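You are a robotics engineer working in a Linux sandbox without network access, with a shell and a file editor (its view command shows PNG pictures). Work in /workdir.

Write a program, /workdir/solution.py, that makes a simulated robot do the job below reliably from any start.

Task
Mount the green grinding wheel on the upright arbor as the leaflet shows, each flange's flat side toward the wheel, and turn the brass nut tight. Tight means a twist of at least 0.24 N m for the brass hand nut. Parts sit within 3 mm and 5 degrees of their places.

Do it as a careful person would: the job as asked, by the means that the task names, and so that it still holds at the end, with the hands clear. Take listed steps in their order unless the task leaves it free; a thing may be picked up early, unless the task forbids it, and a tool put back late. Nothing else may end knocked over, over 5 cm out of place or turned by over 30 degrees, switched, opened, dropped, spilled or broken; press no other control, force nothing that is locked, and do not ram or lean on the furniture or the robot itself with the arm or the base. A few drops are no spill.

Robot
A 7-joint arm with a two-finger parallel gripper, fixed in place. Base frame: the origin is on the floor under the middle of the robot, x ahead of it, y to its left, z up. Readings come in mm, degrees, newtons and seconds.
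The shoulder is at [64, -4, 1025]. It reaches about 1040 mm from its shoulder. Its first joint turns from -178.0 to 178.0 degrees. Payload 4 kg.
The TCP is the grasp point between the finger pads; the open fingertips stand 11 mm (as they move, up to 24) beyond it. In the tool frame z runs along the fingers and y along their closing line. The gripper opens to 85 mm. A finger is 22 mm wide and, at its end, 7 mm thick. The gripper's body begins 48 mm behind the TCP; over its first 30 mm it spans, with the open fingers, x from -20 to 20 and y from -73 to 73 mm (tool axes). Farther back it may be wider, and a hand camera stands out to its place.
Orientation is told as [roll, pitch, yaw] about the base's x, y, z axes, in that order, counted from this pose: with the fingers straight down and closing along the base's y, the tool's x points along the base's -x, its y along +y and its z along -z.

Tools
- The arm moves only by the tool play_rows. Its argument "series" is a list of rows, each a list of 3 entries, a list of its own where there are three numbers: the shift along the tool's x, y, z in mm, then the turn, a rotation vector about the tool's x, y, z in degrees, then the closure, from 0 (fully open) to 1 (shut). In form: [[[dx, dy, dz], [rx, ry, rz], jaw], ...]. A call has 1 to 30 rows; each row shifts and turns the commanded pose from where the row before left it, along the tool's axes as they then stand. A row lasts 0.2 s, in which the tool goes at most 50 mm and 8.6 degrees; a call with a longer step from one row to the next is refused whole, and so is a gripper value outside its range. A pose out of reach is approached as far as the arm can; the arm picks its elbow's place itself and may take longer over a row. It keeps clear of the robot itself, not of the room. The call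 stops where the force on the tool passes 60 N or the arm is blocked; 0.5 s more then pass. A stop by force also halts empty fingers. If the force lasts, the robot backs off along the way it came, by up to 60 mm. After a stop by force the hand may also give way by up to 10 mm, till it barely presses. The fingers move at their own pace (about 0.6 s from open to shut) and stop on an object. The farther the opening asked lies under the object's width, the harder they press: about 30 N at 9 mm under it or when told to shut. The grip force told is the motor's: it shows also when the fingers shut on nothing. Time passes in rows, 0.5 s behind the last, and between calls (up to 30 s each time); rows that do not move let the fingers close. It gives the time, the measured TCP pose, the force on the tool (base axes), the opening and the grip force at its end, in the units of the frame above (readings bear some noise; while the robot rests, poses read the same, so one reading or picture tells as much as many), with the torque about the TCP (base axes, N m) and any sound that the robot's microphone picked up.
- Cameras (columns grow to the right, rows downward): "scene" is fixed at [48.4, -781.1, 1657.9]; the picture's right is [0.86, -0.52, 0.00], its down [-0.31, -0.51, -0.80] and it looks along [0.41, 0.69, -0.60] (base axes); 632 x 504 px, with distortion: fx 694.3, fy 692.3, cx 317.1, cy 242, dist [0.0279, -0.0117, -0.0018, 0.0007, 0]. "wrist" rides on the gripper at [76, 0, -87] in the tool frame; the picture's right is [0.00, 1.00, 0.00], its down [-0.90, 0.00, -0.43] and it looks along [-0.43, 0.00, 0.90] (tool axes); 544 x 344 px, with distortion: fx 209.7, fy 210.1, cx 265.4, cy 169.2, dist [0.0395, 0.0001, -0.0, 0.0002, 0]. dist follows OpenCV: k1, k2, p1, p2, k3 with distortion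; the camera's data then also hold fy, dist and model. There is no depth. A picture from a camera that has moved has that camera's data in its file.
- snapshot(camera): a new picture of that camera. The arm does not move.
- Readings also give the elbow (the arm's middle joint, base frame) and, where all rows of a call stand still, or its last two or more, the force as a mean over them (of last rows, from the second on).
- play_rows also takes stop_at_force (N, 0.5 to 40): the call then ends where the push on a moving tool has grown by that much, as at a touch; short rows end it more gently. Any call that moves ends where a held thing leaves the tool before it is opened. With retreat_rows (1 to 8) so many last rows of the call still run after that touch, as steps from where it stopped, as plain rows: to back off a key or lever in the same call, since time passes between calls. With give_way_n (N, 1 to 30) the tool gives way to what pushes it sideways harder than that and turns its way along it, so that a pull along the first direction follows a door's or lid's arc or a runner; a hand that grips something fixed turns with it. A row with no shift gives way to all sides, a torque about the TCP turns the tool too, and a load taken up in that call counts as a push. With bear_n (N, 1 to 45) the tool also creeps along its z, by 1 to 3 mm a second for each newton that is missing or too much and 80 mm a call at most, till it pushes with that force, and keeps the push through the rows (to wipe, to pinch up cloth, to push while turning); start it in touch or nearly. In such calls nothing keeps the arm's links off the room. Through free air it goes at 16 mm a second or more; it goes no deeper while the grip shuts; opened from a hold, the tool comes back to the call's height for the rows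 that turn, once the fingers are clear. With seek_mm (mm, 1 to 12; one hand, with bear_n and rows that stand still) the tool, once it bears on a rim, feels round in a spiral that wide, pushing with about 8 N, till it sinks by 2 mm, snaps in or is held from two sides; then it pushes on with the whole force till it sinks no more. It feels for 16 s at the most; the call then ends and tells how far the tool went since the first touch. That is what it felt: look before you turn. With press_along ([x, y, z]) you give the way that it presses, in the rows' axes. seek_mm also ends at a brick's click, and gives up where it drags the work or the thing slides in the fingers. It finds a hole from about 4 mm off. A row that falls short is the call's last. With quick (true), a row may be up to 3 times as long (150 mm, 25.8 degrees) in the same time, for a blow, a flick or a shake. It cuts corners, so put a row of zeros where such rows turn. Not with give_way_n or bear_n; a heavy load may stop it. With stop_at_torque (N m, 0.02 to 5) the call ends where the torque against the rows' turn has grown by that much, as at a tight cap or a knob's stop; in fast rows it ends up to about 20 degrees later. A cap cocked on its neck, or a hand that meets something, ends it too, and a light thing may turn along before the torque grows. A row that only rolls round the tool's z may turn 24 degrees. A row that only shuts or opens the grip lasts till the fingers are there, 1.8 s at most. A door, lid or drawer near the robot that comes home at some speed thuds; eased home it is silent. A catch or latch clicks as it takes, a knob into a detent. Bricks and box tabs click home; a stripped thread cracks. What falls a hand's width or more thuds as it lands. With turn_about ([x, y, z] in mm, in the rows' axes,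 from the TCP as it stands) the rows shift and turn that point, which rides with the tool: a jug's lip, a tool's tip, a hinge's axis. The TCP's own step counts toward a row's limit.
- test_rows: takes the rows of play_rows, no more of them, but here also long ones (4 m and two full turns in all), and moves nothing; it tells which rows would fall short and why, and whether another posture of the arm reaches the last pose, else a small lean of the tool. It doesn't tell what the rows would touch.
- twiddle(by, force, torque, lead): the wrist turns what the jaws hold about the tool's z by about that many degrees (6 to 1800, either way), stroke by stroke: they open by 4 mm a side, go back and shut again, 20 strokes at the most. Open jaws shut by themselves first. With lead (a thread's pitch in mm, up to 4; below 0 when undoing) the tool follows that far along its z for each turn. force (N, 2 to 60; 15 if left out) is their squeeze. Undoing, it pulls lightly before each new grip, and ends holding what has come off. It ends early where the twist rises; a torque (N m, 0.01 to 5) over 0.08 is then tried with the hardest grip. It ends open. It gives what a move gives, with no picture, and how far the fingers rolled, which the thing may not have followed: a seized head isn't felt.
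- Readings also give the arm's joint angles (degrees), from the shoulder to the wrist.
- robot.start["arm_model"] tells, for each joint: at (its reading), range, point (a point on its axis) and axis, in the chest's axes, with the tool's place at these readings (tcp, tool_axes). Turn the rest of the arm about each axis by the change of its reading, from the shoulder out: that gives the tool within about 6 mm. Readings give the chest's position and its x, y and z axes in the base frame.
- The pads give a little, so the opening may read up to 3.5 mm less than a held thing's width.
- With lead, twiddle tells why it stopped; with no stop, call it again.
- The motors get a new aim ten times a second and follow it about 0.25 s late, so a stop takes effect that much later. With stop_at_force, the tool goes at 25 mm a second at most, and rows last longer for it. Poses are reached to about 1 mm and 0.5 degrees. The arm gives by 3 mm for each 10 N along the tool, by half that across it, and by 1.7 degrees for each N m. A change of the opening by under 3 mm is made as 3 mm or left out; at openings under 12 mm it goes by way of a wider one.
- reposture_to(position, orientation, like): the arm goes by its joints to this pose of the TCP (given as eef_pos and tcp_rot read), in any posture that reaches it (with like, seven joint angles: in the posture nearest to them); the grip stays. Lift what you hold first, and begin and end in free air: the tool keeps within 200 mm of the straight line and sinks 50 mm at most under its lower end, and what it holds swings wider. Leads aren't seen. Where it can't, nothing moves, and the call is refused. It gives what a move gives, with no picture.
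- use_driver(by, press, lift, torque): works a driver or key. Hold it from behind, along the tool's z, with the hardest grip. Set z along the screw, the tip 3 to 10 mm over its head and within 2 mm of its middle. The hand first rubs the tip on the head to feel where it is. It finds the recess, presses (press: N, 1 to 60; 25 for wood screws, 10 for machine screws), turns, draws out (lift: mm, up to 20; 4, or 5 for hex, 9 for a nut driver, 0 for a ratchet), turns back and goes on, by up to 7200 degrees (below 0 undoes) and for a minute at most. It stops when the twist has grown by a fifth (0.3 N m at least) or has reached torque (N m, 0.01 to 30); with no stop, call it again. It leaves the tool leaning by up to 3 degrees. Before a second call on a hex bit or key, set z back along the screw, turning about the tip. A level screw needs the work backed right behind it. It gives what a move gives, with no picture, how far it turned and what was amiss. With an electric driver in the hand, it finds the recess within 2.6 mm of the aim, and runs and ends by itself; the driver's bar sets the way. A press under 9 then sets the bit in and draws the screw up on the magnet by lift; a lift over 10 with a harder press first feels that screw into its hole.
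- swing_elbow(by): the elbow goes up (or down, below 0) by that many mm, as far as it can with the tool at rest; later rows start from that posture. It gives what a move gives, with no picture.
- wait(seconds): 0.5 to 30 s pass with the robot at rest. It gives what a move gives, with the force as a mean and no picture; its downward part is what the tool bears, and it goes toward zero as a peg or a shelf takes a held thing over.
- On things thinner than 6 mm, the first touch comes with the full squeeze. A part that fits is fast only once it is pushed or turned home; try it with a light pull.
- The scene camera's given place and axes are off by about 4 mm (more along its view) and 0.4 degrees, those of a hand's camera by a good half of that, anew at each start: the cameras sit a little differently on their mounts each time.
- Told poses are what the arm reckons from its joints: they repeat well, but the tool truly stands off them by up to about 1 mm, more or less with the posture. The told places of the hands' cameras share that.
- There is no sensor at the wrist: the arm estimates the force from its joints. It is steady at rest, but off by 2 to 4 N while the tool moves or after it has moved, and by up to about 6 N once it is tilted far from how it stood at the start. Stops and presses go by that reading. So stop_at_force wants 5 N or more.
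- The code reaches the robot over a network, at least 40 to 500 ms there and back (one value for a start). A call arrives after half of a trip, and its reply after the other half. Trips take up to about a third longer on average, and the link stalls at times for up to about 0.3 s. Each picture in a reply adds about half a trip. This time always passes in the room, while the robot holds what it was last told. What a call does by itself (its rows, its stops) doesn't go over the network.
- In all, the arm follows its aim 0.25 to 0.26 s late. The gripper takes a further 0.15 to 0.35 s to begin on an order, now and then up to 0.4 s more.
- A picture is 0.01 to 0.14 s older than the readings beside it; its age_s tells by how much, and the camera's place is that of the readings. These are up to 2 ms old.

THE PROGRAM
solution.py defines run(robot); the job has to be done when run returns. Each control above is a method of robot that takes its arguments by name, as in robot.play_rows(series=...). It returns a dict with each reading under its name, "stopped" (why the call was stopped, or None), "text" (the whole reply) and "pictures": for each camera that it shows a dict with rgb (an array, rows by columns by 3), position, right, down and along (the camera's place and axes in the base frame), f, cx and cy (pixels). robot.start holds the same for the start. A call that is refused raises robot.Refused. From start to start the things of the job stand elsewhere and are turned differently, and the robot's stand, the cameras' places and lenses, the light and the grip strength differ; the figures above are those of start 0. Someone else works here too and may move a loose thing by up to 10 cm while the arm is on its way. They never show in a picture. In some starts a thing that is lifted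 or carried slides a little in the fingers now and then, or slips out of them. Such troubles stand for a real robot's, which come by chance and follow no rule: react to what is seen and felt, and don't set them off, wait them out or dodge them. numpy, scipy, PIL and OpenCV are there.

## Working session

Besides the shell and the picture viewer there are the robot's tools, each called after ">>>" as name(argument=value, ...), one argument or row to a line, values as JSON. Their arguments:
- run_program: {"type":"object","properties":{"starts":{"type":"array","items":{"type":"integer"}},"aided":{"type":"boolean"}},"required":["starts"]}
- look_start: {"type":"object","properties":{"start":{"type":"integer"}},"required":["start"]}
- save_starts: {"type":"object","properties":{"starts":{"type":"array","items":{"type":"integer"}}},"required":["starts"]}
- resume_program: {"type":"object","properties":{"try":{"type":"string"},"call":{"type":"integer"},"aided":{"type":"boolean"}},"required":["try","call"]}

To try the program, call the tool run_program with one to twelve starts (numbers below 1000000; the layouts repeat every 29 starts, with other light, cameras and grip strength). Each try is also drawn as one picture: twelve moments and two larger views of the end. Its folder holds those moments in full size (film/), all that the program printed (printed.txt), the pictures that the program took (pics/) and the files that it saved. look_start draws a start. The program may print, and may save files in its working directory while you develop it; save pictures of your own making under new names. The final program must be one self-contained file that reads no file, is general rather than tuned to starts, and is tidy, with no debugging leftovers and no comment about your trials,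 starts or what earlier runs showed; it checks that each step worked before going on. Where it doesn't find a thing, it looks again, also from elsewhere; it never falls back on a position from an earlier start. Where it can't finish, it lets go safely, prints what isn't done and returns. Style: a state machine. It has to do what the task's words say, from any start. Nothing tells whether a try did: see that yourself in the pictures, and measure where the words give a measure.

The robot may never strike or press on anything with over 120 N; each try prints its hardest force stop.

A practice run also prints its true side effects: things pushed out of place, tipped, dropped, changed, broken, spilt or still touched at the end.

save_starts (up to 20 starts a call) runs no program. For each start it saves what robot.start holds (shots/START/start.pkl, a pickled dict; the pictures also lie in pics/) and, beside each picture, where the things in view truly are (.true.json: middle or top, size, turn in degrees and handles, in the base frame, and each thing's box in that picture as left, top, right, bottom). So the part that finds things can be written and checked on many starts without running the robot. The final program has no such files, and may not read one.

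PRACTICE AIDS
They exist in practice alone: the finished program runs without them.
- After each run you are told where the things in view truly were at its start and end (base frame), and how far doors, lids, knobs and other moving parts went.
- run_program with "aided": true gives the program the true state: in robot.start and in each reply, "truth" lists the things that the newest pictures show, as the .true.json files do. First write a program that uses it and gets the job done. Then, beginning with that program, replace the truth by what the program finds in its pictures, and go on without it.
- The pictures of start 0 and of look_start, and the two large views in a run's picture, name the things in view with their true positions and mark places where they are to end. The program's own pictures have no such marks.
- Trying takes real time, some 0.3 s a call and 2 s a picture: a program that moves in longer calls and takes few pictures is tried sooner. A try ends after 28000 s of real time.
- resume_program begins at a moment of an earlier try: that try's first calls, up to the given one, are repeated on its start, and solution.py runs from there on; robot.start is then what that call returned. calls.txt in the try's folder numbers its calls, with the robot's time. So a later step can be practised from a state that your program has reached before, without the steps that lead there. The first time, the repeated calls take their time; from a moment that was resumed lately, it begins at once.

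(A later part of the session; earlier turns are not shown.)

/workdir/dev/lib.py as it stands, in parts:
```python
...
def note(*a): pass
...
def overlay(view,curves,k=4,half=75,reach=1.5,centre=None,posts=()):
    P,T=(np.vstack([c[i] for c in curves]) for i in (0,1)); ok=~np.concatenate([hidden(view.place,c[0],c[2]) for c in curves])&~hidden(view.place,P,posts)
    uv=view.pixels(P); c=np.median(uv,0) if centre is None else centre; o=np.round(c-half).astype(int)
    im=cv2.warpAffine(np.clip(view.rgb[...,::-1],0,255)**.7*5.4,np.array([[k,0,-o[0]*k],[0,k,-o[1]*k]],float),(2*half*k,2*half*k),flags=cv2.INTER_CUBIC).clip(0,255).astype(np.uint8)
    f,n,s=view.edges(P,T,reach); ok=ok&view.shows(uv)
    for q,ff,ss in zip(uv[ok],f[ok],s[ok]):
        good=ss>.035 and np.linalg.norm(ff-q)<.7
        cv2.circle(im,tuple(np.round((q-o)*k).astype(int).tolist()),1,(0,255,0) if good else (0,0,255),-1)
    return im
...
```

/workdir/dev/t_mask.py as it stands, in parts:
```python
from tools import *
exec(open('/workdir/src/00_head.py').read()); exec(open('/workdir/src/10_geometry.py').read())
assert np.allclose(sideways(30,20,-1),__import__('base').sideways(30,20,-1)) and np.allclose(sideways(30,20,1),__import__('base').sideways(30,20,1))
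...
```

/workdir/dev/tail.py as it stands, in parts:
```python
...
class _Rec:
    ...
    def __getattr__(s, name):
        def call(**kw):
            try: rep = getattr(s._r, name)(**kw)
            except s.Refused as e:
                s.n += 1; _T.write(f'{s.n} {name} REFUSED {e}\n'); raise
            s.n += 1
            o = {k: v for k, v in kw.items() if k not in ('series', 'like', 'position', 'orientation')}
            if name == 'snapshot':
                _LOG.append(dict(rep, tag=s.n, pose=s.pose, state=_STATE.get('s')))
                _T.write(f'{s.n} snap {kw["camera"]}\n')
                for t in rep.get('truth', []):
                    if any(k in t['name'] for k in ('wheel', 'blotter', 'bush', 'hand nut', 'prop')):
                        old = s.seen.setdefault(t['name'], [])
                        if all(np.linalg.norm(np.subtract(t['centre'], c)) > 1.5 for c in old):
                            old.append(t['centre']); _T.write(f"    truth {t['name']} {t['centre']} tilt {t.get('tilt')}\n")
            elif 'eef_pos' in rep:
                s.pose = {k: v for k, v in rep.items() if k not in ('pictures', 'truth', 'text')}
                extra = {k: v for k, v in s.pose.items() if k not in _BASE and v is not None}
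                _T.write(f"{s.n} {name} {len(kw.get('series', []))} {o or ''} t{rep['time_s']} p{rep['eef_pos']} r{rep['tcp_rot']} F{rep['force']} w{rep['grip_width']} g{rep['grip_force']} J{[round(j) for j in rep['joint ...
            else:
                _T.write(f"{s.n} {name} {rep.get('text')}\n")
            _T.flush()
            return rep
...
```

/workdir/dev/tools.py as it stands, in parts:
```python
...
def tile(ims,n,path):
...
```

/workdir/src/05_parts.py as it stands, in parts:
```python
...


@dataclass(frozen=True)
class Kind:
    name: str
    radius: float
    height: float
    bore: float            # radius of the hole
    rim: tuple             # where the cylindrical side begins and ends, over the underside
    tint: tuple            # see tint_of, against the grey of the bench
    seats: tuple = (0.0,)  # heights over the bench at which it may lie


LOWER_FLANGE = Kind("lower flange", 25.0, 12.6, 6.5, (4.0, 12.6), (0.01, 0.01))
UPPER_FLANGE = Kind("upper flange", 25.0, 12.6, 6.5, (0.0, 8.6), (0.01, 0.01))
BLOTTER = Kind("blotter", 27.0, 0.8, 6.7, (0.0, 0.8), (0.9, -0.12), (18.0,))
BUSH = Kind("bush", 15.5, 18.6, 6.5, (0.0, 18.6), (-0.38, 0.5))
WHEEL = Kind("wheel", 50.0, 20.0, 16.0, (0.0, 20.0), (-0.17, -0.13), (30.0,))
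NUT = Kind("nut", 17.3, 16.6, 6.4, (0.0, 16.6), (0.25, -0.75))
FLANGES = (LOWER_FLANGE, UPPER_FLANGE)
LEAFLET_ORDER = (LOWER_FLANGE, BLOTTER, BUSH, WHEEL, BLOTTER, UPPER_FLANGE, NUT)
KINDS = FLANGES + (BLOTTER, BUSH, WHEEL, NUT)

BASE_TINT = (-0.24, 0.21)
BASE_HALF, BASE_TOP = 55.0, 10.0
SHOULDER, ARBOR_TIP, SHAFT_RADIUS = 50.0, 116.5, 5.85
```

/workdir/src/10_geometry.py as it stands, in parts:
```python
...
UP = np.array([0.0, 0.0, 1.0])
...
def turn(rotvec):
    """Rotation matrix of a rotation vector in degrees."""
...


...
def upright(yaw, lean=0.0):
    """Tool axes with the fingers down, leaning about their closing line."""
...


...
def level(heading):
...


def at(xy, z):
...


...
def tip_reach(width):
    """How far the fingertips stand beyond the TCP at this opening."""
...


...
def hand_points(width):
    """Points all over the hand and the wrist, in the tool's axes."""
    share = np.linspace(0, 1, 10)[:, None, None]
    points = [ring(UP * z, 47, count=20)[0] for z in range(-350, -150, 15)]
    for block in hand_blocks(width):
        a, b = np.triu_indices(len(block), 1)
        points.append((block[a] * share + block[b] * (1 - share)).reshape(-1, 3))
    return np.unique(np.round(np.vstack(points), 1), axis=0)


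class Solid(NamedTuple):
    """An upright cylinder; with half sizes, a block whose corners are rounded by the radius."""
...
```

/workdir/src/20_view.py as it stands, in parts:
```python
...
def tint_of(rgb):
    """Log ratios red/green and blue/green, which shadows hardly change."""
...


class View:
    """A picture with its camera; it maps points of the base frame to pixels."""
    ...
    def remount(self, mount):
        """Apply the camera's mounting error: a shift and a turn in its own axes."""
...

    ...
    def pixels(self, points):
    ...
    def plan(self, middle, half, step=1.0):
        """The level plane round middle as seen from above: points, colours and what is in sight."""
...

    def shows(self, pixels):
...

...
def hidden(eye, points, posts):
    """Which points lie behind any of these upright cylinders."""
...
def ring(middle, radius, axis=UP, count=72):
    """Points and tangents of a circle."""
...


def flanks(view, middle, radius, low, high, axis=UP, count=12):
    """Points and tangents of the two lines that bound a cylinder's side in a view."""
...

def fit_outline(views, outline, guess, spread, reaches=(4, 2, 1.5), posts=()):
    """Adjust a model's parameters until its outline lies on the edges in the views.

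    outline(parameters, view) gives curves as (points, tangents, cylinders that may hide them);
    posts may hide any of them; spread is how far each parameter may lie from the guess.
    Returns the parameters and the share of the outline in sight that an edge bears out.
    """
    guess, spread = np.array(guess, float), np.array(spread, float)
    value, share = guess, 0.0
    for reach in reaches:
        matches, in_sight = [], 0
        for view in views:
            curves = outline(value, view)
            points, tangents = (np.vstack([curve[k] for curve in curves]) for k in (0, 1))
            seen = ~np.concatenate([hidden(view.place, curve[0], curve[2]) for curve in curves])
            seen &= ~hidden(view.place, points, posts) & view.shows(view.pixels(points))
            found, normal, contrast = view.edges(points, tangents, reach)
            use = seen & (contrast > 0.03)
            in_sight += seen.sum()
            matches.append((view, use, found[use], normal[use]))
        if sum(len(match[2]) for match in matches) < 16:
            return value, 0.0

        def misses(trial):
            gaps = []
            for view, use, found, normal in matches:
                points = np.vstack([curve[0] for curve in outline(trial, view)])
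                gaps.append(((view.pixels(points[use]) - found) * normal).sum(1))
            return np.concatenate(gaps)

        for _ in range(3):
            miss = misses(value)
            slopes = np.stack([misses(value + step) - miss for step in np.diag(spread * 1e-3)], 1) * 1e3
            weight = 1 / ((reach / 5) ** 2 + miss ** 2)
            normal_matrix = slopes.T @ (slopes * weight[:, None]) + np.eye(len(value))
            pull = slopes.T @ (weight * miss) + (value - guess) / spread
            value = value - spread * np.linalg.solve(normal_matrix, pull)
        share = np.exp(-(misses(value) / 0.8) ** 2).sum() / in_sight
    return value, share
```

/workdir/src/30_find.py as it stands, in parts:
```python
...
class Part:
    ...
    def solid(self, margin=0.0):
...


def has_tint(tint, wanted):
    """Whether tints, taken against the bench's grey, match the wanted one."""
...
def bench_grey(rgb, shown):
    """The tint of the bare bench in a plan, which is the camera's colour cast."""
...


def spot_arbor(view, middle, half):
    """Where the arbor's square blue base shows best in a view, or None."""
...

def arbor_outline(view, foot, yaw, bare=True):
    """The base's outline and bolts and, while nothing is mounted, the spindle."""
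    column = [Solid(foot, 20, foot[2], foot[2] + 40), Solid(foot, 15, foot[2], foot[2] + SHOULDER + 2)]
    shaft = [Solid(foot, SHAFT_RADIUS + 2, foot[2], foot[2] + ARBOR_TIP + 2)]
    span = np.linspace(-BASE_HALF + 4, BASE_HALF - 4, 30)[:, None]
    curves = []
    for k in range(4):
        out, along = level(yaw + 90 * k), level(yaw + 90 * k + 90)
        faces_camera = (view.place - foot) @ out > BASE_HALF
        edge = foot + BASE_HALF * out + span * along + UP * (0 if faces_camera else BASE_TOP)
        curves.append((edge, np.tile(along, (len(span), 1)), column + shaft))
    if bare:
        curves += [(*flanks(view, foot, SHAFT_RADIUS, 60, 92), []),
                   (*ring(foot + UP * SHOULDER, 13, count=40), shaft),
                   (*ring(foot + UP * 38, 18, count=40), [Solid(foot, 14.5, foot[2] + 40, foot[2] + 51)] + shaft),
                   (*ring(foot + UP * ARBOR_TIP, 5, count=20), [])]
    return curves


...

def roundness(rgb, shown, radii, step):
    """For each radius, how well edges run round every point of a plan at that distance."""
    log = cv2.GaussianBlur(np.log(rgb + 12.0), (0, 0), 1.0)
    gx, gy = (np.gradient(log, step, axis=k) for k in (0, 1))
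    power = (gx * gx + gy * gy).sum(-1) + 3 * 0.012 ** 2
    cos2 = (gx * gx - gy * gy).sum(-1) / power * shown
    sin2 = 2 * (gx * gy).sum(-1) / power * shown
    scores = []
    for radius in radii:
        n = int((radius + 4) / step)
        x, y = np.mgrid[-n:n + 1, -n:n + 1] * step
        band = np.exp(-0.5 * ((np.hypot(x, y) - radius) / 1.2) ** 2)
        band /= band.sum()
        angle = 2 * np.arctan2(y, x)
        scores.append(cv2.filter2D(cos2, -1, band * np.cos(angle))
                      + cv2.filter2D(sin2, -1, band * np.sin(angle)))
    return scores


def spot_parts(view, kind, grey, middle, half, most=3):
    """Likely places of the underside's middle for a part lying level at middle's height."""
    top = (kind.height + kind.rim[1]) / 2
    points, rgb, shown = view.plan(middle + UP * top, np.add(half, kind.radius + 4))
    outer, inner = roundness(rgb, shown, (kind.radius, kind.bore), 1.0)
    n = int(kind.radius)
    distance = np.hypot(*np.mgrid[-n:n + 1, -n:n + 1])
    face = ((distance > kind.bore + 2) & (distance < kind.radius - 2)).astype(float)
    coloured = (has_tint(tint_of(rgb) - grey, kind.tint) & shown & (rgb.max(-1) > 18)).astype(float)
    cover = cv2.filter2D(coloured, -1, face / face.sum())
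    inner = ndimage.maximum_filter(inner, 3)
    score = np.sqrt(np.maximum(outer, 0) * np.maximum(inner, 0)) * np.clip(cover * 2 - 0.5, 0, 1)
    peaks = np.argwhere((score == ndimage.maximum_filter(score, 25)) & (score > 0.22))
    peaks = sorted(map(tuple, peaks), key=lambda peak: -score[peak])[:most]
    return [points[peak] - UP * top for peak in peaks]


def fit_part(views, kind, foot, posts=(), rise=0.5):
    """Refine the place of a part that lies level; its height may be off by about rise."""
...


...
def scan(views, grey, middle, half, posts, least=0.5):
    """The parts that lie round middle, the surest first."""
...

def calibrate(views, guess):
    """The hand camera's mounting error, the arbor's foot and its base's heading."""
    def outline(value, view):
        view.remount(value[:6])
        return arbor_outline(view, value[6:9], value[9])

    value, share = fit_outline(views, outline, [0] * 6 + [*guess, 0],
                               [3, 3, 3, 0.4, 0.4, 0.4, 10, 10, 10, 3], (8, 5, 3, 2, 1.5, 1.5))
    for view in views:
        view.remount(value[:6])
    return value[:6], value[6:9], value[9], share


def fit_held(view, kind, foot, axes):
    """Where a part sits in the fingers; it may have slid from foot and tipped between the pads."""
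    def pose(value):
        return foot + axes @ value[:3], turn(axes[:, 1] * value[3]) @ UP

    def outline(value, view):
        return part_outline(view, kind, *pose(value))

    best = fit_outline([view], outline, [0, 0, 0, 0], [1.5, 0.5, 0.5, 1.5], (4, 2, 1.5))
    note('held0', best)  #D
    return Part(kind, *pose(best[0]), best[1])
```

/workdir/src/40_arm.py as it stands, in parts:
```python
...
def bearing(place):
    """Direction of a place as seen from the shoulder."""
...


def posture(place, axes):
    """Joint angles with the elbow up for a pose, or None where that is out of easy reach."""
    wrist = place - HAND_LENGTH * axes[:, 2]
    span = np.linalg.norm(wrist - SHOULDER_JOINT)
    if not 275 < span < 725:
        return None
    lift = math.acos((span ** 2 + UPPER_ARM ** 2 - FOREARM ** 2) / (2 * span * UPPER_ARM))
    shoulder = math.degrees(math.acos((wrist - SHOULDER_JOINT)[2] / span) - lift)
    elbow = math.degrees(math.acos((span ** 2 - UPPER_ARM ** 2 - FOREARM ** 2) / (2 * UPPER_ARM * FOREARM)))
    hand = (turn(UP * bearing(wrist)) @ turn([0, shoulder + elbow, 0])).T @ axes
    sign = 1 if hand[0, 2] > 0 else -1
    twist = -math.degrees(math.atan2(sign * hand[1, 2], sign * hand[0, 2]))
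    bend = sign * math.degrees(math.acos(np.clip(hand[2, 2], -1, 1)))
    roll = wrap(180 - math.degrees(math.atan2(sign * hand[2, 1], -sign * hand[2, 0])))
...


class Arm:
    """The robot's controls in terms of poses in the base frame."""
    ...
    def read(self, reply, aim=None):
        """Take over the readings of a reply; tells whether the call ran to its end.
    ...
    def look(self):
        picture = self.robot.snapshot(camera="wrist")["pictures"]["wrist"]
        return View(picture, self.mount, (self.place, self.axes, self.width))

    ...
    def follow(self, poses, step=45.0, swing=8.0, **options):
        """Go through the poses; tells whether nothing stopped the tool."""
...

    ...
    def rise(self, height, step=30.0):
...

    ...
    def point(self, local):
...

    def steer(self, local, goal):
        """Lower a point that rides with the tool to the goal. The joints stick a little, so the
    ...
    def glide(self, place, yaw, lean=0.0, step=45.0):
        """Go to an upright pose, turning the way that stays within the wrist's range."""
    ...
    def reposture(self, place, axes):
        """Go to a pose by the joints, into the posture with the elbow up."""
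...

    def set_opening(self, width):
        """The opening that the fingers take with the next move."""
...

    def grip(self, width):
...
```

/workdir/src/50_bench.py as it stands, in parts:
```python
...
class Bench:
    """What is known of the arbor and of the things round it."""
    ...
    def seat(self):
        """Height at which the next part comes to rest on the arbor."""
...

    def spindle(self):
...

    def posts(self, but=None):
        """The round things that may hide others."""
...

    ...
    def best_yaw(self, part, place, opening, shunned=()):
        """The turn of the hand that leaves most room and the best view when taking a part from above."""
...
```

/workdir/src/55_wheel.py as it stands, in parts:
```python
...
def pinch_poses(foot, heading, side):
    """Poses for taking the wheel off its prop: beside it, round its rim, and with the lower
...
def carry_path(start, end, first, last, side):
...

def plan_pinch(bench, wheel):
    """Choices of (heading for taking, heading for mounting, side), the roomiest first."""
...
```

View /workdir/pics/leaf.png

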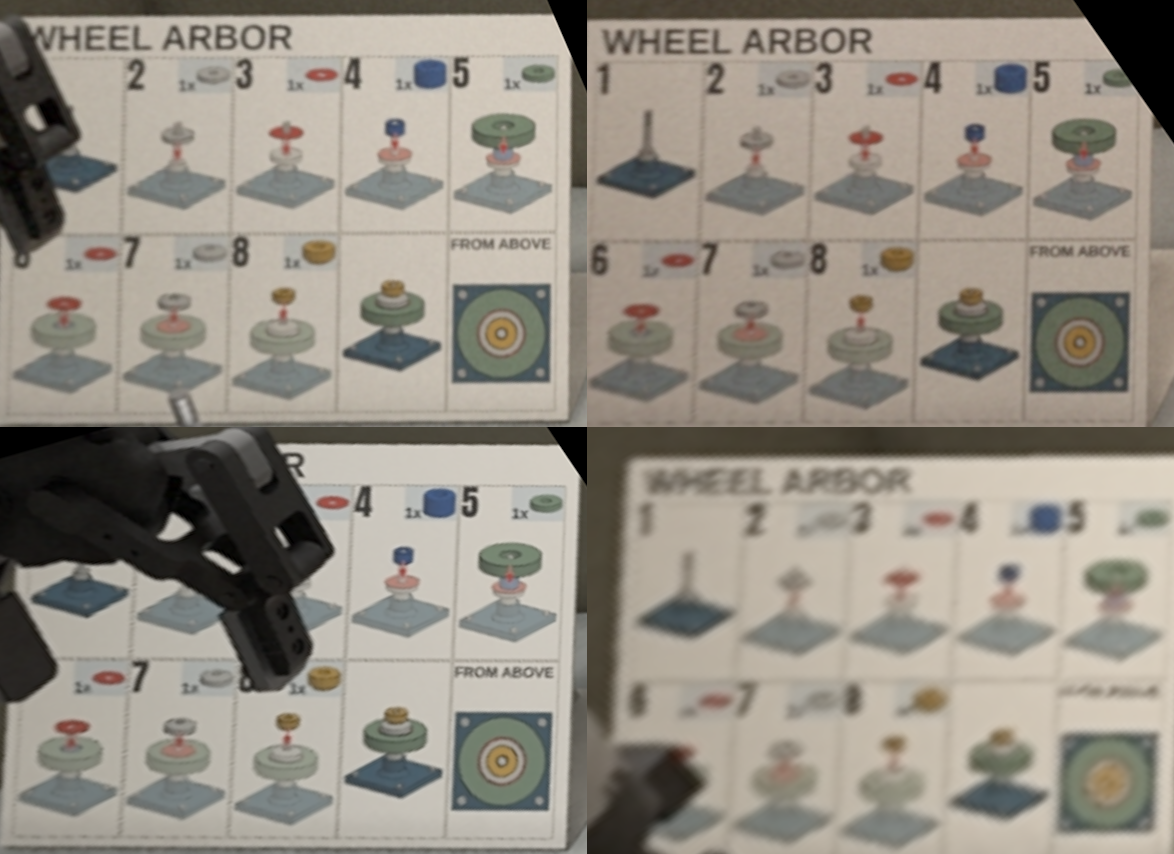

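```bash
cd /workdir; python3 - <<'E'
p='src/20_view.py'; s=open(p).read()
a=s.index('def fit_outline')
s=s[:a]+'''def fit_outline(views, outline, guess, spread, reaches=(4, 2, 1.5), posts=()):
    """Adjust a model's parameters until its outline lies on the edges in the views.

    outline(parameters, view) gives curves as (points, tangents, which of them can be seen);
    posts may hide more; spread is how far each parameter may lie from the guess.
    Returns the parameters and the share of the outline in sight that an edge bears out.
    """
    def curves(value, view):
        return [np.concatenate(column) for column in zip(*outline(value, view))]

    guess, spread = np.array(guess, float), np.array(spread, float)
    value, share = guess, 0.0
    for reach in reaches:
        matches, in_sight = [], 0
        for view in views:
            points, tangents, seen = curves(value, view)
            seen = seen & ~hidden(view.place, points, posts) & view.shows(view.pixels(points))
            found, normal, contrast = view.edges(points, tangents, reach)
            use = seen & (contrast > 0.03)
            in_sight += seen.sum()
            if use.any():
                matches.append((view, use, found[use], normal[use]))
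        if sum(len(match[2]) for match in matches) < 16:
            return value, 0.0

        def misses(trial):
            return np.concatenate([((view.pixels(curves(trial, view)[0][use]) - found) * normal).sum(1)
                                   for view, use, found, normal in matches])

        miss = misses(value)
        slopes = np.stack([misses(value + step) - miss for step in np.diag(spread * 1e-3)], 1) * 1e3
        for _ in range(4):
            weight = 1 / ((reach / 5) ** 2 + miss ** 2)
            step = np.linalg.solve(slopes.T @ (slopes * weight[:, None]) + np.eye(len(value)),
                                   slopes.T @ (weight * miss) + (value - guess) / spread)
            value, miss = value - spread * step, miss - slopes @ step
        share = np.exp(-(miss / 0.8) ** 2).sum() / in_sight
    return value, share
'''
open(p,'w').write(s)

p='src/05_parts.py'; s=open(p).read()
a=s.index('@dataclass'); b=s.index('FLANGES =')
s=s[:a]+'''@dataclass(frozen=True)
class Kind:
    name: str
    radius: float
    height: float
    hole: tuple            # circles that show in pictures, as (radius, height): the hole's upper edge,
    rim: tuple             # the side's upper edge
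    heel: tuple            # and the side's lower edge
    tint: tuple            # see tint_of, against the grey of the bench
    seats: tuple = (0.0,)  # heights over the bench at which it may lie


LOWER_FLANGE = Kind("lower flange", 25.0, 12.6, (6.5, 12.6), (25.0, 12.6), (25.0, 4.0), (0.01, 0.01))
UPPER_FLANGE = Kind("upper flange", 25.0, 12.6, (6.5, 12.6), (25.0, 8.6), (25.0, 0.0), (0.01, 0.01))
BLOTTER = Kind("blotter", 27.0, 0.8, (6.7, 0.8), (27.0, 0.8), (27.0, 0.0), (0.9, -0.12), (18.0,))
BUSH = Kind("bush", 15.5, 18.6, (6.5, 18.4), (15.2, 18.2), (15.3, 0.3), (-0.38, 0.5))
WHEEL = Kind("wheel", 50.0, 20.0, (16.0, 20.0), (50.0, 20.0), (50.0, 0.0), (-0.17, -0.13), (30.0,))
NUT = Kind("nut", 17.3, 16.6, (6.4, 16.6), (17.3, 16.6), (17.3, 0.0), (0.25, -0.75))
'''+s[b:]
s=s.replace('BASE_TINT = (-0.24, 0.21)','BASE_TINT, TRAY_TINT = (-0.24, 0.21), (0.85, -0.75)')
open(p,'w').write(s)

p='src/30_find.py'; s=open(p).read()
a=s.index('def arbor_outline'); b=s.index('def roundness')
s=s[:a]+'''def arbor_outline(view, foot, heading, bare=True):
    """The outline of the base and the shaft and, while nothing is mounted, of the column."""
    def curve(points, tangents, *posts):
        return points, tangents, ~hidden(view.place, points, posts)

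    def post(radius, low, high):
        return Solid(foot, radius, foot[2] + low, foot[2] + high)

    shaft = post(SHAFT_RADIUS + 2, 0, ARBOR_TIP + 2)
    span = np.linspace(-BASE_HALF + 4, BASE_HALF - 4, 30)[:, None]
    edges, tangents = [], []
    for k in range(4):
        out, along = level(heading + 90 * k), level(heading + 90 * k + 90)
        faces_camera = (view.place - foot) @ out > BASE_HALF
        edges.append(foot + BASE_HALF * out + span * along + UP * (0 if faces_camera else BASE_TOP))
        tangents.append(np.tile(along, (len(span), 1)))
    curves = [curve(np.vstack(edges), np.vstack(tangents), post(20, 0, SHOULDER), shaft),
              curve(*flanks(view, foot, SHAFT_RADIUS, 60, 92)),
              curve(*ring(foot + UP * ARBOR_TIP, 5, count=20))]
    if bare:
        curves += [curve(*ring(foot + UP * SHOULDER, 13, count=40), shaft),
                   curve(*ring(foot + UP * 38, 18, count=40), post(14.5, 40, 51), shaft)]
    return curves


def part_outline(view, kind, foot, axis=UP):
    """The edges of a part that can show: its hole, its rim and what faces the camera of its side."""
    def circle(radius, height, count, always=False):
        middle = foot + axis * height
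        points, tangents = ring(middle, radius, axis, count)
        return points, tangents, always | (((view.place - points) * (points - middle)).sum(1) > 0)

    from_above = bool((view.place - foot) @ axis > kind.height + 5)
    count = int(2.4 * kind.radius) + 20
    hole = circle(*kind.hole, 36, True)
    curves = [(*hole[:2], hole[2] & from_above), circle(*kind.rim, count, from_above)]
    if kind is not BLOTTER:
        curves.append(circle(*kind.heel, count))
    if kind is WHEEL:
        curves.append((*flanks(view, foot, kind.radius, 3, kind.height - 3, axis, 14), np.ones(28, bool)))
    return curves


'''+s[b:]
s=s.replace('top = (kind.height + kind.rim[1]) / 2','top = (kind.hole[1] + kind.rim[1]) / 2').replace('(kind.radius, kind.bore), 1.0)','(kind.rim[0], kind.hole[0]), 1.0)').replace('kind.bore + 2','kind.hole[0] + 2')
a=s.index('def calibrate'); b=s.index('def fit_held')
s=s[:a]+'''def spot_tray(view, grey, middle, half):
    """The orange tray as a solid, if the view shows it."""
    points, rgb, shown = view.plan(middle + UP * 25, half, 3.0)
    orange = ndimage.binary_opening(has_tint(tint_of(rgb) - grey, TRAY_TINT) & shown, iterations=2)
    labels, count = ndimage.label(orange)
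    sizes = ndimage.sum(orange, labels, range(1, count + 1))
    if count == 0 or sizes.max() < 800:
        return []
    centre, size, heading = cv2.minAreaRect(points[labels == sizes.argmax() + 1][:, :2].astype(np.float32))
    return [Solid(at(centre, middle[2]), 4, middle[2], middle[2] + 32, tuple(np.divide(size, 2)), heading)]


def calibrate(views, parallel, guess):
    """The hand camera's mounting error, the arbor's foot and its base's heading.

    The camera's turn and the arbor's place come from the parallel views, in which the hand is
    turned as for mounting; the camera's shift shows only where the hand is turned otherwise."""
    def outline(value, view):
        view.remount(value[:6])
        return arbor_outline(view, value[6:9], value[9])

    value, share = [0] * 6 + [*guess, 0], 0.0
    for these, shift, twist, reaches in ((views, 3, 0.4, (8, 5, 3, 2)), (parallel, 0.01, 0.4, (2, 1.5)),
                                         (views, 3, 0.002, (2, 1.5)), (parallel, 0.01, 0.4, (2, 1.5))):
        value, share = fit_outline(these, outline, value, [shift] * 3 + [twist] * 3 + [10, 10, 10, 3], reaches)
        note('calib', value, share)  #D
    for view in views:
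        view.remount(value[:6])
    return value[:6], value[6:9], value[9], share


'''+s[b:]
s=s[:s.index('def fit_held')]+'''def fit_held(view, kind, foot, axes):
    """Where a part sits in the fingers; it may have slid from foot and tipped between the pads."""
    def pose(value):
        return foot + axes @ value[:3], turn(axes[:, 1] * value[3] + axes[:, 0] * value[4]) @ UP

    def outline(value, view):
        return part_outline(view, kind, *pose(value))

    spread = [1.5, 0.5, 1.5, 0.01, 1.5] if kind is WHEEL else [1.5, 0.5, 0.5, 1.5, 0.01]
    best = fit_outline([view], outline, np.zeros(5), spread, (4, 2, 1.5))
    note('held0', best)  #D
    return Part(kind, *pose(best[0]), best[1])
'''
open(p,'w').write(s)

p='src/10_geometry.py'; s=open(p).read()
s=s.replace("[ring(UP * z, 47, count=20)[0] for z in range(-350, -150, 15)]","[ring(UP * z, 47 if z > -265 else 62, count=20)[0] for z in range(-360, -150, 15)]")
open(p,'w').write(s)
p='src/40_arm.py'; s=open(p).read()
s=s.replace("sign = 1 if hand[0, 2] > 0 else -1","sign = 1 if axes[2, 2] < -0.7 else -1")
open(p,'w').write(s)
p='dev/lib.py'; s=open(p).read()
s=s.replace("~np.concatenate([hidden(view.place,c[0],c[2]) for c in curves])","np.concatenate([c[2] for c in curves])")
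open(p,'w').write(s)
E
cat > src/60_job.py <<'E'
# ---------------------------------------------------------------- the job

BENCH_HEIGHT = 740.0
FINGER_ENDS = {LOWER_FLANGE: 2.5, UPPER_FLANGE: 2.5, BLOTTER: -2.8, BUSH: 5.0, NUT: 4.0}
MOUNT_YAW = 90.0


class Job:
    """The state machine: each state is a method that returns the next state."""

    def __init__(self, robot):
        self.robot = robot
        self.arm = Arm(robot)
        self.bench = None
        self.part = None
        self.held = None
        self.shunned = []

    def run(self):
        state = self.find_arbor
        for _ in range(60):
            note('STATE', state.__name__); _STATE['s'] = state.__name__  #D
            state = state()
            if state is None:
                break

    def due(self):
        return LEAFLET_ORDER[len(self.bench.stack)]

    def overview(self, arbor):
        views = []
        for offset, yaw in (((-90, 170, 300), 270), ((-110, 30, 290), 180), ((-90, -140, 300), 90)):
            self.arm.glide(arbor + offset, yaw)
            views.append(self.arm.look())
        return views

    def take_stock(self, views):
        bench = self.bench
        bench.take_stock(scan(views, bench.grey, bench.arbor + [-60, 35, 0], (230, 420), bench.spindle()))
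        note('stock', bench.loose)  #D

    def find_arbor(self):
        arm = self.arm
        guess = spot_arbor(View(self.robot.start["pictures"]["scene"]),
                           np.array([650, 100, BENCH_HEIGHT]), (300, 450))
        arm.rise(BENCH_HEIGHT + 390, 45)
        arm.reposture(level(bearing(guess)) * 460 + UP * (BENCH_HEIGHT + 390), upright(270))
        leaning = []
        for lean in (20, -20):
            arm.glide(guess + UP * SHOULDER - upright(270, lean)[:, 2] * 115, 270, lean)
            leaning.append(arm.look())
        guess = np.median([place for place in (spot_arbor(view, guess, (120, 120)) for view in leaning) if place is not None], 0)
        high = self.overview(guess)
        parallel = []
        for offset in ((0, 0, 260), (0, 0, 150), (-40, 45, 150), (40, -20, 150)):
            arm.glide(guess + offset, MOUNT_YAW)
            parallel.append(arm.look())
        arm.mount, arbor, heading, share = calibrate(leaning + high + parallel, parallel, guess)
        _STATE['cal'] = (arm.mount, arbor, heading)  #D
        self.bench = bench = Bench(arbor, heading, bench_grey(*high[1].plan(arbor - [60, 0, 0], (150, 300), 3.0)[1:]))
        bench.stands["tray"] = spot_tray(high[0], bench.grey, arbor + [-60, -300, 0], (250, 200))
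        note('tray', bench.stands["tray"])  #D
        self.take_stock(high)
        return self.approach

    def survey(self):
        self.arm.rise(self.bench.cruise)
        self.take_stock(self.overview(self.bench.arbor))
        return self.approach

    def approach(self):
        arm, bench = self.arm, self.bench
        if len(bench.stack) == 7:
            return None
        self.part = part = next(part for part in bench.loose if part.kind is self.due())
        kind = part.kind
        if kind is WHEEL:
            return self.pinch_wheel
        opening = 2 * kind.radius + 12
        reach = FINGER_ENDS[kind] + tip_reach(2 * kind.radius)
        yaw = bench.best_yaw(part, part.foot + UP * reach, opening, self.shunned)
        arm.rise(bench.cruise)
        arm.set_opening(opening)
        arm.glide(at(part.foot, bench.cruise), yaw)
        views = [arm.look()]
        seen = fit_part(views, kind, part.foot, bench.posts(part))
        note('high', seen)  #D
        if seen.quality < 0.45:
            return self.survey
        arm.follow([(seen.foot + UP * (reach + kind.height + 12), upright(yaw))], stop_at_force=10)
        views.append(arm.look())
        note('low', fit_part(views[1:], kind, seen.foot, bench.posts(part)), 'free', fit_part(views, kind, seen.foot, bench.posts(part), 3))  #D
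        seen = fit_part(views, kind, seen.foot, bench.posts(part))
        arm.follow([(seen.foot + UP * (reach + kind.height + 4), upright(yaw))])
        arm.follow([(seen.foot + UP * reach, upright(yaw))], stop_at_force=10)
        note('down', fit_part([arm.look()], kind, seen.foot, bench.posts(part)))  #D
        if kind is BLOTTER:
            for width in (53.3, 52.8, 52.3, 51.8, 51.3):
                arm.grip(width)
                if arm.reply["grip_force"] > 1.0:
                    break
                arm.grip(58)
        else:
            arm.grip(2 * kind.radius - 10)
        self.held = (seen.foot - arm.place) @ arm.axes * [1, 0, 1]
        _STATE.setdefault('picks', []).append((kind.name, seen.foot, self.robot.n))  #D
        bench.loose.remove(part)
        if not arm.rise(bench.cruise, 20):
            return self.survey
        return self.mount

    def mount(self):
        arm, bench, kind = self.arm, self.bench, self.part.kind
        axes = upright(MOUNT_YAW)
        hover = bench.arbor + UP * (ARBOR_TIP + 14) - axes @ self.held
        if not (arm.glide(at(hover, bench.cruise), MOUNT_YAW, step=30) and arm.follow([(hover, axes)], 20)):
            return self.survey
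        view = arm.look()
        _STATE.setdefault('hovers', []).append((kind.name, arm.point(self.held), self.robot.n))  #D
        held = fit_held(view, kind, arm.point(self.held), arm.axes)
        arbor, share = fit_outline([view], lambda foot, view: arbor_outline(view, foot, bench.heading, not bench.stack),
                                   bench.arbor, (1, 1, 0.3), (2, 1.5), [held.solid(2)] + [p.solid(2) for p in bench.stack])
        note('arbor', arbor - bench.arbor, share)  #D
        self.held = (held.foot - arm.place) @ arm.axes
        arm.steer(self.held, at(arbor, bench.height + ARBOR_TIP + 2))
        note('foot', arm.point(self.held) - at(arbor, bench.seat()))  #D
        drop = arm.point(self.held)[2] - bench.seat() + (-3.5 if kind is BLOTTER else 4)
        arm.shift(-UP * drop, 10, stop_at_force=6)
        note('foot', arm.point(self.held) - at(arbor, bench.seat()))  #D
        arm.look()  #D
        if kind is NUT:
            for _ in range(4):
                arm.read(self.robot.twiddle(by=1440, force=15, torque=0.4, lead=1.75))
                note(arm.reply['text'][:300].replace('\n', ' '))  #D
                arm.look()  #D
        arm.grip(2 * kind.radius + 12)
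        arm.rise(bench.cruise)
        part = fit_part([arm.look()], kind, at(arbor, bench.seat()), bench.spindle()[1:2])
        note('mounted', part, part.foot - at(arbor, bench.seat()))  #D
        bench.stack.append(Part(kind, at(arbor, bench.seat())))
        return self.approach

    def pinch_wheel(self):
        arm, bench, wheel = self.arm, self.bench, self.part
        first, last, side = next(plan_pinch(bench, wheel))
        beside, round_rim, tipped = pinch_poses(wheel.foot, first, side)
        arm.rise(bench.height + 330, 45)
        arm.set_opening(WHEEL_OPENING)
        arm.shift(UP)
        if not arm.reposture(beside[0] + UP * 280, beside[1]):
            return None
        arm.follow([(beside[0] + UP * 60, beside[1])])
        seen = fit_part([arm.look()], WHEEL, wheel.foot, bench.posts(wheel), 1.5)
        note('wheel', seen, seen.foot - wheel.foot)  #D
        beside, round_rim, tipped = pinch_poses(seen.foot, first, side)
        arm.follow([beside], 20, stop_at_force=10)
        note('beside', fit_part([arm.look()], WHEEL, seen.foot, bench.posts(wheel), 1.5).foot - seen.foot)  #D
        arm.follow([round_rim], 10, stop_at_force=10)
        note('round', fit_part([arm.look()], WHEEL, seen.foot, bench.posts(wheel), 1.5).foot - seen.foot)  #D
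        arm.follow([tipped], 3, 2)
        arm.grip(0)
        bench.loose.remove(wheel)
        height = bench.height + ARBOR_TIP + 20
        path = carry_path(at(seen.foot, height), at(bench.arbor, height), first, last, side)
        arm.shift(UP * 50, 10)
        if not arm.follow(path, 15, 4):
            return None
        self.held = (at(bench.arbor, height) - path[-1][0]) @ path[-1][1]
        for height in (ARBOR_TIP + 20, ARBOR_TIP - 22):
            view = arm.look()
            _STATE.setdefault('wheel', []).append((arm.point(self.held), self.robot.n))  #D
            held = fit_held(view, WHEEL, arm.point(self.held), arm.axes)
            self.held = (held.foot - arm.place) @ arm.axes
            arbor, share = fit_outline([view], lambda foot, view: arbor_outline(view, foot, bench.heading, False),
                                       bench.arbor, (1, 1, 1), (3, 2, 1.5), [held.solid(2)] + [p.solid(1) for p in bench.stack])
            bush = fit_part([view], BUSH, bench.stack[-1].foot, [held.solid(2)], 1)
            note('arbor', arbor - bench.arbor, share, 'bush', bush.foot - bench.stack[-1].foot, bush.quality, self.held)  #D
            if height > ARBOR_TIP:
                arm.follow([(arm.place + at(arbor, bench.height + ARBOR_TIP - 22) - held.foot, arm.aim)], stop_at_force=10)
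        arm.steer(self.held, at(arbor, bench.seat() + BUSH.height + 2))
        note('foot', arm.point(self.held) - at(arbor, bench.seat()))  #D
        arm.shift(-UP * (arm.point(self.held)[2] - bench.seat() + 4), 5, stop_at_force=6)
        note('foot', arm.point(self.held) - at(arbor, bench.seat()))  #D
        arm.look()  #D
        if arm.point(self.held)[2] - bench.seat() > 5:
            arm.read(self.robot.play_rows(series=[[[0, 0, 0], [0, 0, 0], arm.jaw]] * 3, bear_n=8, seek_mm=4, press_along=[0, -side, 0]))
            note(arm.reply['text'][:300].replace('\n', ' '), arm.point(self.held) - at(arbor, bench.seat()))  #D
            arm.look()  #D
        arm.grip(32)
        arm.shift(-level(last) * 28, 10)
        arm.rise(bench.height + 330, 40)
        arm.reposture(level(bearing(arbor)) * 500 + UP * (bench.height + 330), upright(MOUNT_YAW))
        bench.stack.append(Part(WHEEL, at(arbor, bench.seat())))
        return self.approach


def run(robot):
    Job(robot).run()
E
./build.sh
```

```text
1029 solution.py
```

>>> run_program(
  starts=[1,2,3],
  aided=true,
)

```text
start 1: the program ran to its end; ended at 536 s after 187 calls; force stops 0; side effects: none; picture: runs/012_start1/film.png
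truly, at the start (base frame, mm): wheel flange middle [450.0, 301.0, 746.0], turned -99.0 degrees; paper blotter middle [428.0, 147.0, 758.0], turned -84.0 degrees; reducing bush middle [583.0, -44.0, 749.0], turned -159.0 degrees; green grinding wheel middle [501.0, -83.0, 780.0], turned -99.0 degrees; paper blotter middle [437.0, 57.0, 758.0], turned -84.0 degrees; wheel flange middle [552.0, 330.0, 747.0], turned -177.0 degrees; brass hand nut middle [502.0, 149.0, 748.0], turned 152.0 degrees; blotter rest middle [432.0, 102.0, 751.0], turned -84.0 degrees; round wooden prop middle [501.0, -83.0, 755.0], turned -99.0 degrees; arbor leaflet middle [777.0, 120.0, 873.0], turned -81.0 degrees; orange scrap tray middle [520.0, -275.0, 755.0], turned 0.0 degrees
truly, at the end (base frame, mm): paper blotter middle [585.0, 80.0, 824.0], turned -98.0 degrees; green grinding wheel middle [585.0, 81.0, 814.0], turned -91.0 degrees; wheel flange middle [585.0, 80.0, 831.0], turned 158.0 degrees; brass hand nut middle [585.0, 80.0, 846.0], turned -70.0 degrees; arbor leaflet middle [777.0, 120.0, 873.0], turned -81.0 degrees; blotter rest middle [432.0, 102.0, 751.0], turned -84.0 degrees; round wooden prop middle [502.0, -82.0, 755.0], turned -99.0 degrees; orange scrap tray middle [520.0, -275.0, 755.0], turned 0.0 degrees

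start 2: the program ran to its end; ended at 577 s after 199 calls; force stops 0; side effects: none; picture: runs/012_start2/film.png
truly, at the start (base frame, mm): wheel flange middle [473.0, 294.0, 746.0], turned -92.0 degrees; paper blotter middle [447.0, 97.0, 758.0], turned -112.0 degrees; reducing bush middle [610.0, 181.0, 749.0], turned -165.0 degrees; green grinding wheel middle [546.0, -141.0, 780.0], turned -87.0 degrees; paper blotter middle [414.0, 13.0, 758.0], turned -112.0 degrees; wheel flange middle [485.0, 225.0, 747.0], turned -90.0 degrees; brass hand nut middle [666.0, 269.0, 748.0], turned -36.0 degrees; blotter rest middle [430.0, 55.0, 751.0], turned -112.0 degrees; round wooden prop middle [546.0, -141.0, 755.0], turned -87.0 degrees; arbor leaflet middle [824.0, 25.0, 873.0], turned -96.0 degrees; orange scrap tray middle [520.0, -275.0, 755.0], turned 0.0 degrees
truly, at the end (base frame, mm): green grinding wheel middle [585.0, 79.0, 814.0], turned -68.0 degrees; paper blotter middle [585.0, 79.0, 824.0], turned -107.0 degrees; wheel flange middle [585.0, 80.0, 831.0], turned -110.0 degrees; brass hand nut middle [585.0, 80.0, 846.0], turned 48.0 degrees; blotter rest middle [430.0, 55.0, 751.0], turned -112.0 degrees; arbor leaflet middle [824.0, 25.0, 873.0], turned -96.0 degrees; round wooden prop middle [546.0, -141.0, 755.0], turned -87.0 degrees; orange scrap tray middle [520.0, -275.0, 755.0], turned 0.0 degrees

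start 3: the program ran to its end; ended at 458 s after 187 calls; force stops 0; side effects: none; picture: runs/012_start3/film.png
truly, at the start (base frame, mm): wheel flange middle [525.0, 331.0, 746.0], turned -87.0 degrees; paper blotter middle [453.0, 207.0, 758.0], turned -73.0 degrees; reducing bush middle [664.0, 89.0, 749.0], turned 82.0 degrees; green grinding wheel middle [632.0, -14.0, 780.0], turned -90.0 degrees; paper blotter middle [480.0, 121.0, 758.0], turned -73.0 degrees; wheel flange middle [430.0, 409.0, 747.0], turned 52.0 degrees; brass hand nut middle [509.0, 47.0, 748.0], turned -176.0 degrees; blotter rest middle [467.0, 164.0, 751.0], turned -73.0 degrees; round wooden prop middle [632.0, -14.0, 755.0], turned -90.0 degrees; orange scrap tray middle [570.0, -175.0, 755.0], turned 0.0 degrees
truly, at the end (base frame, mm): paper blotter middle [635.0, 180.0, 824.0], turned -91.0 degrees; green grinding wheel middle [635.0, 179.0, 814.0], turned -72.0 degrees; wheel flange middle [635.0, 180.0, 831.0], turned 14.0 degrees; brass hand nut middle [635.0, 180.0, 846.0], turned 114.0 degrees; blotter rest middle [467.0, 164.0, 751.0], turned -73.0 degrees; round wooden prop middle [632.0, -15.0, 755.0], turned -90.0 degrees; arbor leaflet middle [874.0, 124.0, 873.0], turned -75.0 degrees; orange scrap tray middle [570.0, -175.0, 755.0], turned 0.0 degrees
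```

```bash
cd /workdir; grep -E '^# (calib|tray|held0|arbor|foot|wheel|beside|round|plan|mounted)|twiddle|seek|stopped' runs/012_start1/trace.txt | sed -e 's/, / /g; s/ J\[[^]]*\]//' | cut -c1-330; python3 - <<'E'
import re
s=open('runs/012_start1/trace.txt').read()
for l in s.splitlines():
    if 'twiddle' in l: print(l[150:900])
E
```

```text
# calib [-0.13 0.32 -1.63 -0.05 0.11 0.17 586.93 78.68 741.49 -0.17] 0.82
# calib [-0.13 0.32 -1.63 0.02 0.04 0.30 587.13 78.46 741.33 -0.32] 0.84
# calib [0.10 0.67 -1.87 0.02 0.04 0.30 586.92 78.62 741.72 -0.33] 0.81
# calib [0.10 0.67 -1.87 0.02 0.04 0.30 586.91 78.67 741.70 -0.32] 0.84
# tray (([519.91 -247.33 741.70] 4 741.70 773.70 (51.00 123.00) 90.00))
# held0 ([-0.73 -1.22 -0.02 -0.11 0.00] 0.78)
# arbor [0.06 0.09 0.20] 0.86
# foot [0.00 0.05 68.59]
38 play_rows 8 {'stop_at_force': 6} t69.5 p[586.1 77.2 815.0] r[0.1 -0.1 90.1] F[-0.4 -0.2 -2.3] w49.6 g19.1 {'stopped': "stopped in row 8: the force on the tool changed by as much as was asked; the commanded pose now lies on the row's line as far along as the tool got" 'stopped in row 8': "the force on the tool changed by as mu
# foot [0.30 -0.05 -0.61]
# mounted <lower flange [587.26 78.32 791.37] q0.74> [0.29 -0.44 -0.33]
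# held0 ([0.24 -1.10 0.46 -0.64 -0.00] 0.89)
# arbor [0.02 0.14 0.17] 0.97
# foot [0.34 -0.47 55.65]
# foot [0.94 -0.57 3.65]
# mounted <blotter [587.99 78.38 804.29] q0.90> [1.06 -0.44 -0.01]
# held0 ([0.60 -1.26 0.88 3.72 0.00] 0.76)
# arbor [0.26 -0.09 0.38] 0.95
# foot [0.10 0.21 54.69]
84 play_rows 6 {'stop_at_force': 6} t128.5 p[585.6 79.4 835.3] r[-0.2 0.1 89.9] F[-0.6 1.1 -1.7] w30.7 g18.0 {'stopped': "stopped in row 6: the force on the tool changed by as much as was asked; the commanded pose now lies on the row's line as far along as the tool got" 'stopped in row 6': "the force on the tool changed by as mu
# foot [-0.20 -0.39 -0.41]
# mounted <bush [587.05 78.09 805.46] q0.63> [-0.12 -0.49 0.36]
# plan 0.90 25 35 -1
# wheel <wheel [503.46 -83.23 769.47] q0.75> [0.68 0.86 -0.81]
# beside [0.39 0.42 0.52]
# round [-0.75 -0.65 0.51]
# held0 ([0.40 0.20 -0.63 0.00 -1.00] 0.69)
# arbor [-0.66 -0.32 -0.76] 0.69 bush [-0.67 -0.17 -0.78] 0.61 [0.40 10.20 56.70]
# held0 ([-0.09 0.08 0.84 0.00 -0.64] 0.68)
# arbor [-0.41 0.95 -0.85] 0.73 bush [0.45 1.89 -0.76] 0.58 [0.31 10.28 57.53]
# foot [-0.05 -0.66 21.22]
# foot [0.08 -0.59 -1.48]
# held0 ([-0.50 -1.46 0.72 -0.62 0.00] 0.87)
# arbor [0.29 0.42 0.13] 0.98
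# foot [-0.23 0.39 34.28]
# foot [-0.13 0.29 3.48]
# mounted <blotter [587.29 79.16 825.07] q0.88> [0.10 0.07 -0.03]
# held0 ([-0.24 -1.42 0.14 0.22 0.00] 0.70)
# arbor [0.28 0.30 0.25] 0.96
# foot [0.19 0.14 33.91]
# foot [0.29 0.24 -0.69]
# mounted <upper flange [587.37 79.28 825.71] q0.63> [0.19 0.30 -0.20]
# held0 ([-0.64 -1.04 1.93 -0.52 -0.00] 0.65)
# arbor [0.19 0.09 0.24] 0.97
# foot [-0.46 -0.54 20.95]
175 play_rows 3 {'stop_at_force': 6} t272.2 p[585.8 79.6 874.4] r[-0.1 -0.2 90.0] F[-0.8 0.1 -1.3] w33.6 g17.4 {'stopped': "stopped in row 3: the force on the tool changed by as much as was asked; the commanded pose now lies on the row's line as far along as the tool got" 'stopped in row 3': "the force on the tool changed by as 
# foot [-0.21 0.96 6.65]
177 twiddle 0 {'by': 1440 'force': 15 'torque': 0.4 'lead': 1.75} t335.3 p[585.5 79.1 870.7] r[0.5 -0.8 -10.0] F[1.2 0.1 -2.6] w51.2 g0.1 {'mean force': [1.26 0.0 -2.62] 'fingers rolled': 820.0 'strokes': 6}
179 twiddle 0 {'by': 1440 'force': 15 'torque': 0.4 'lead': 1.75} t396.3 p[585.3 79.4 867.7] r[-0.2 -0.6 -10.3] F[-0.4 -0.6 -3.8] w51.2 g0.1 {'mean force': [-0.45 -0.59 -3.73] 'fingers rolled': 720.0 'strokes': 5}
181 twiddle 0 {'by': 1440 'force': 15 'torque': 0.4 'lead': 1.75} t458.6 p[585.4 79.3 864.7] r[-0.3 -0.3 -10.3] F[-0.2 -0.7 -2.7] w51.2 g0.0 {'mean force': [-0.28 -0.59 -2.68] 'fingers rolled': 720.0 'strokes': 5}
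183 twiddle 0 {'by': 1440 'force': 15 'torque': 0.4 'lead': 1.75} t533.0 p[585.4 79.3 865.7] r[0.3 -0.8 172.9] F[0.3 0.3 -2.2] w51.8 g0.0 {'stopped': 'the twist at the wrist rose to the torque asked for' 'mean force': [0.22 0.28 -2.19] 'fingers rolled': 525.0 'strokes': 7}
# mounted <nut [585.12 78.87 836.79] q0.75> [-1.98 0.11 -1.71]
4, 45, 46, 86, -35, 64, -171] {'mean force': [1.26, 0.0, -2.62], 'fingers rolled': 820.0, 'strokes': 6}
J[35, 46, 48, 86, -36, 64, -171] {'mean force': [-0.45, -0.59, -3.73], 'fingers rolled': 720.0, 'strokes': 5}
J[35, 46, 48, 85, -36, 65, -170] {'mean force': [-0.28, -0.59, -2.68], 'fingers rolled': 720.0, 'strokes': 5}
0, 40, 2, 83, -1, 58, -15] {'stopped': 'the twist at the wrist rose to the torque asked for', 'mean force': [0.22, 0.28, -2.19], 'fingers rolled': 525.0, 'strokes': 7}
```

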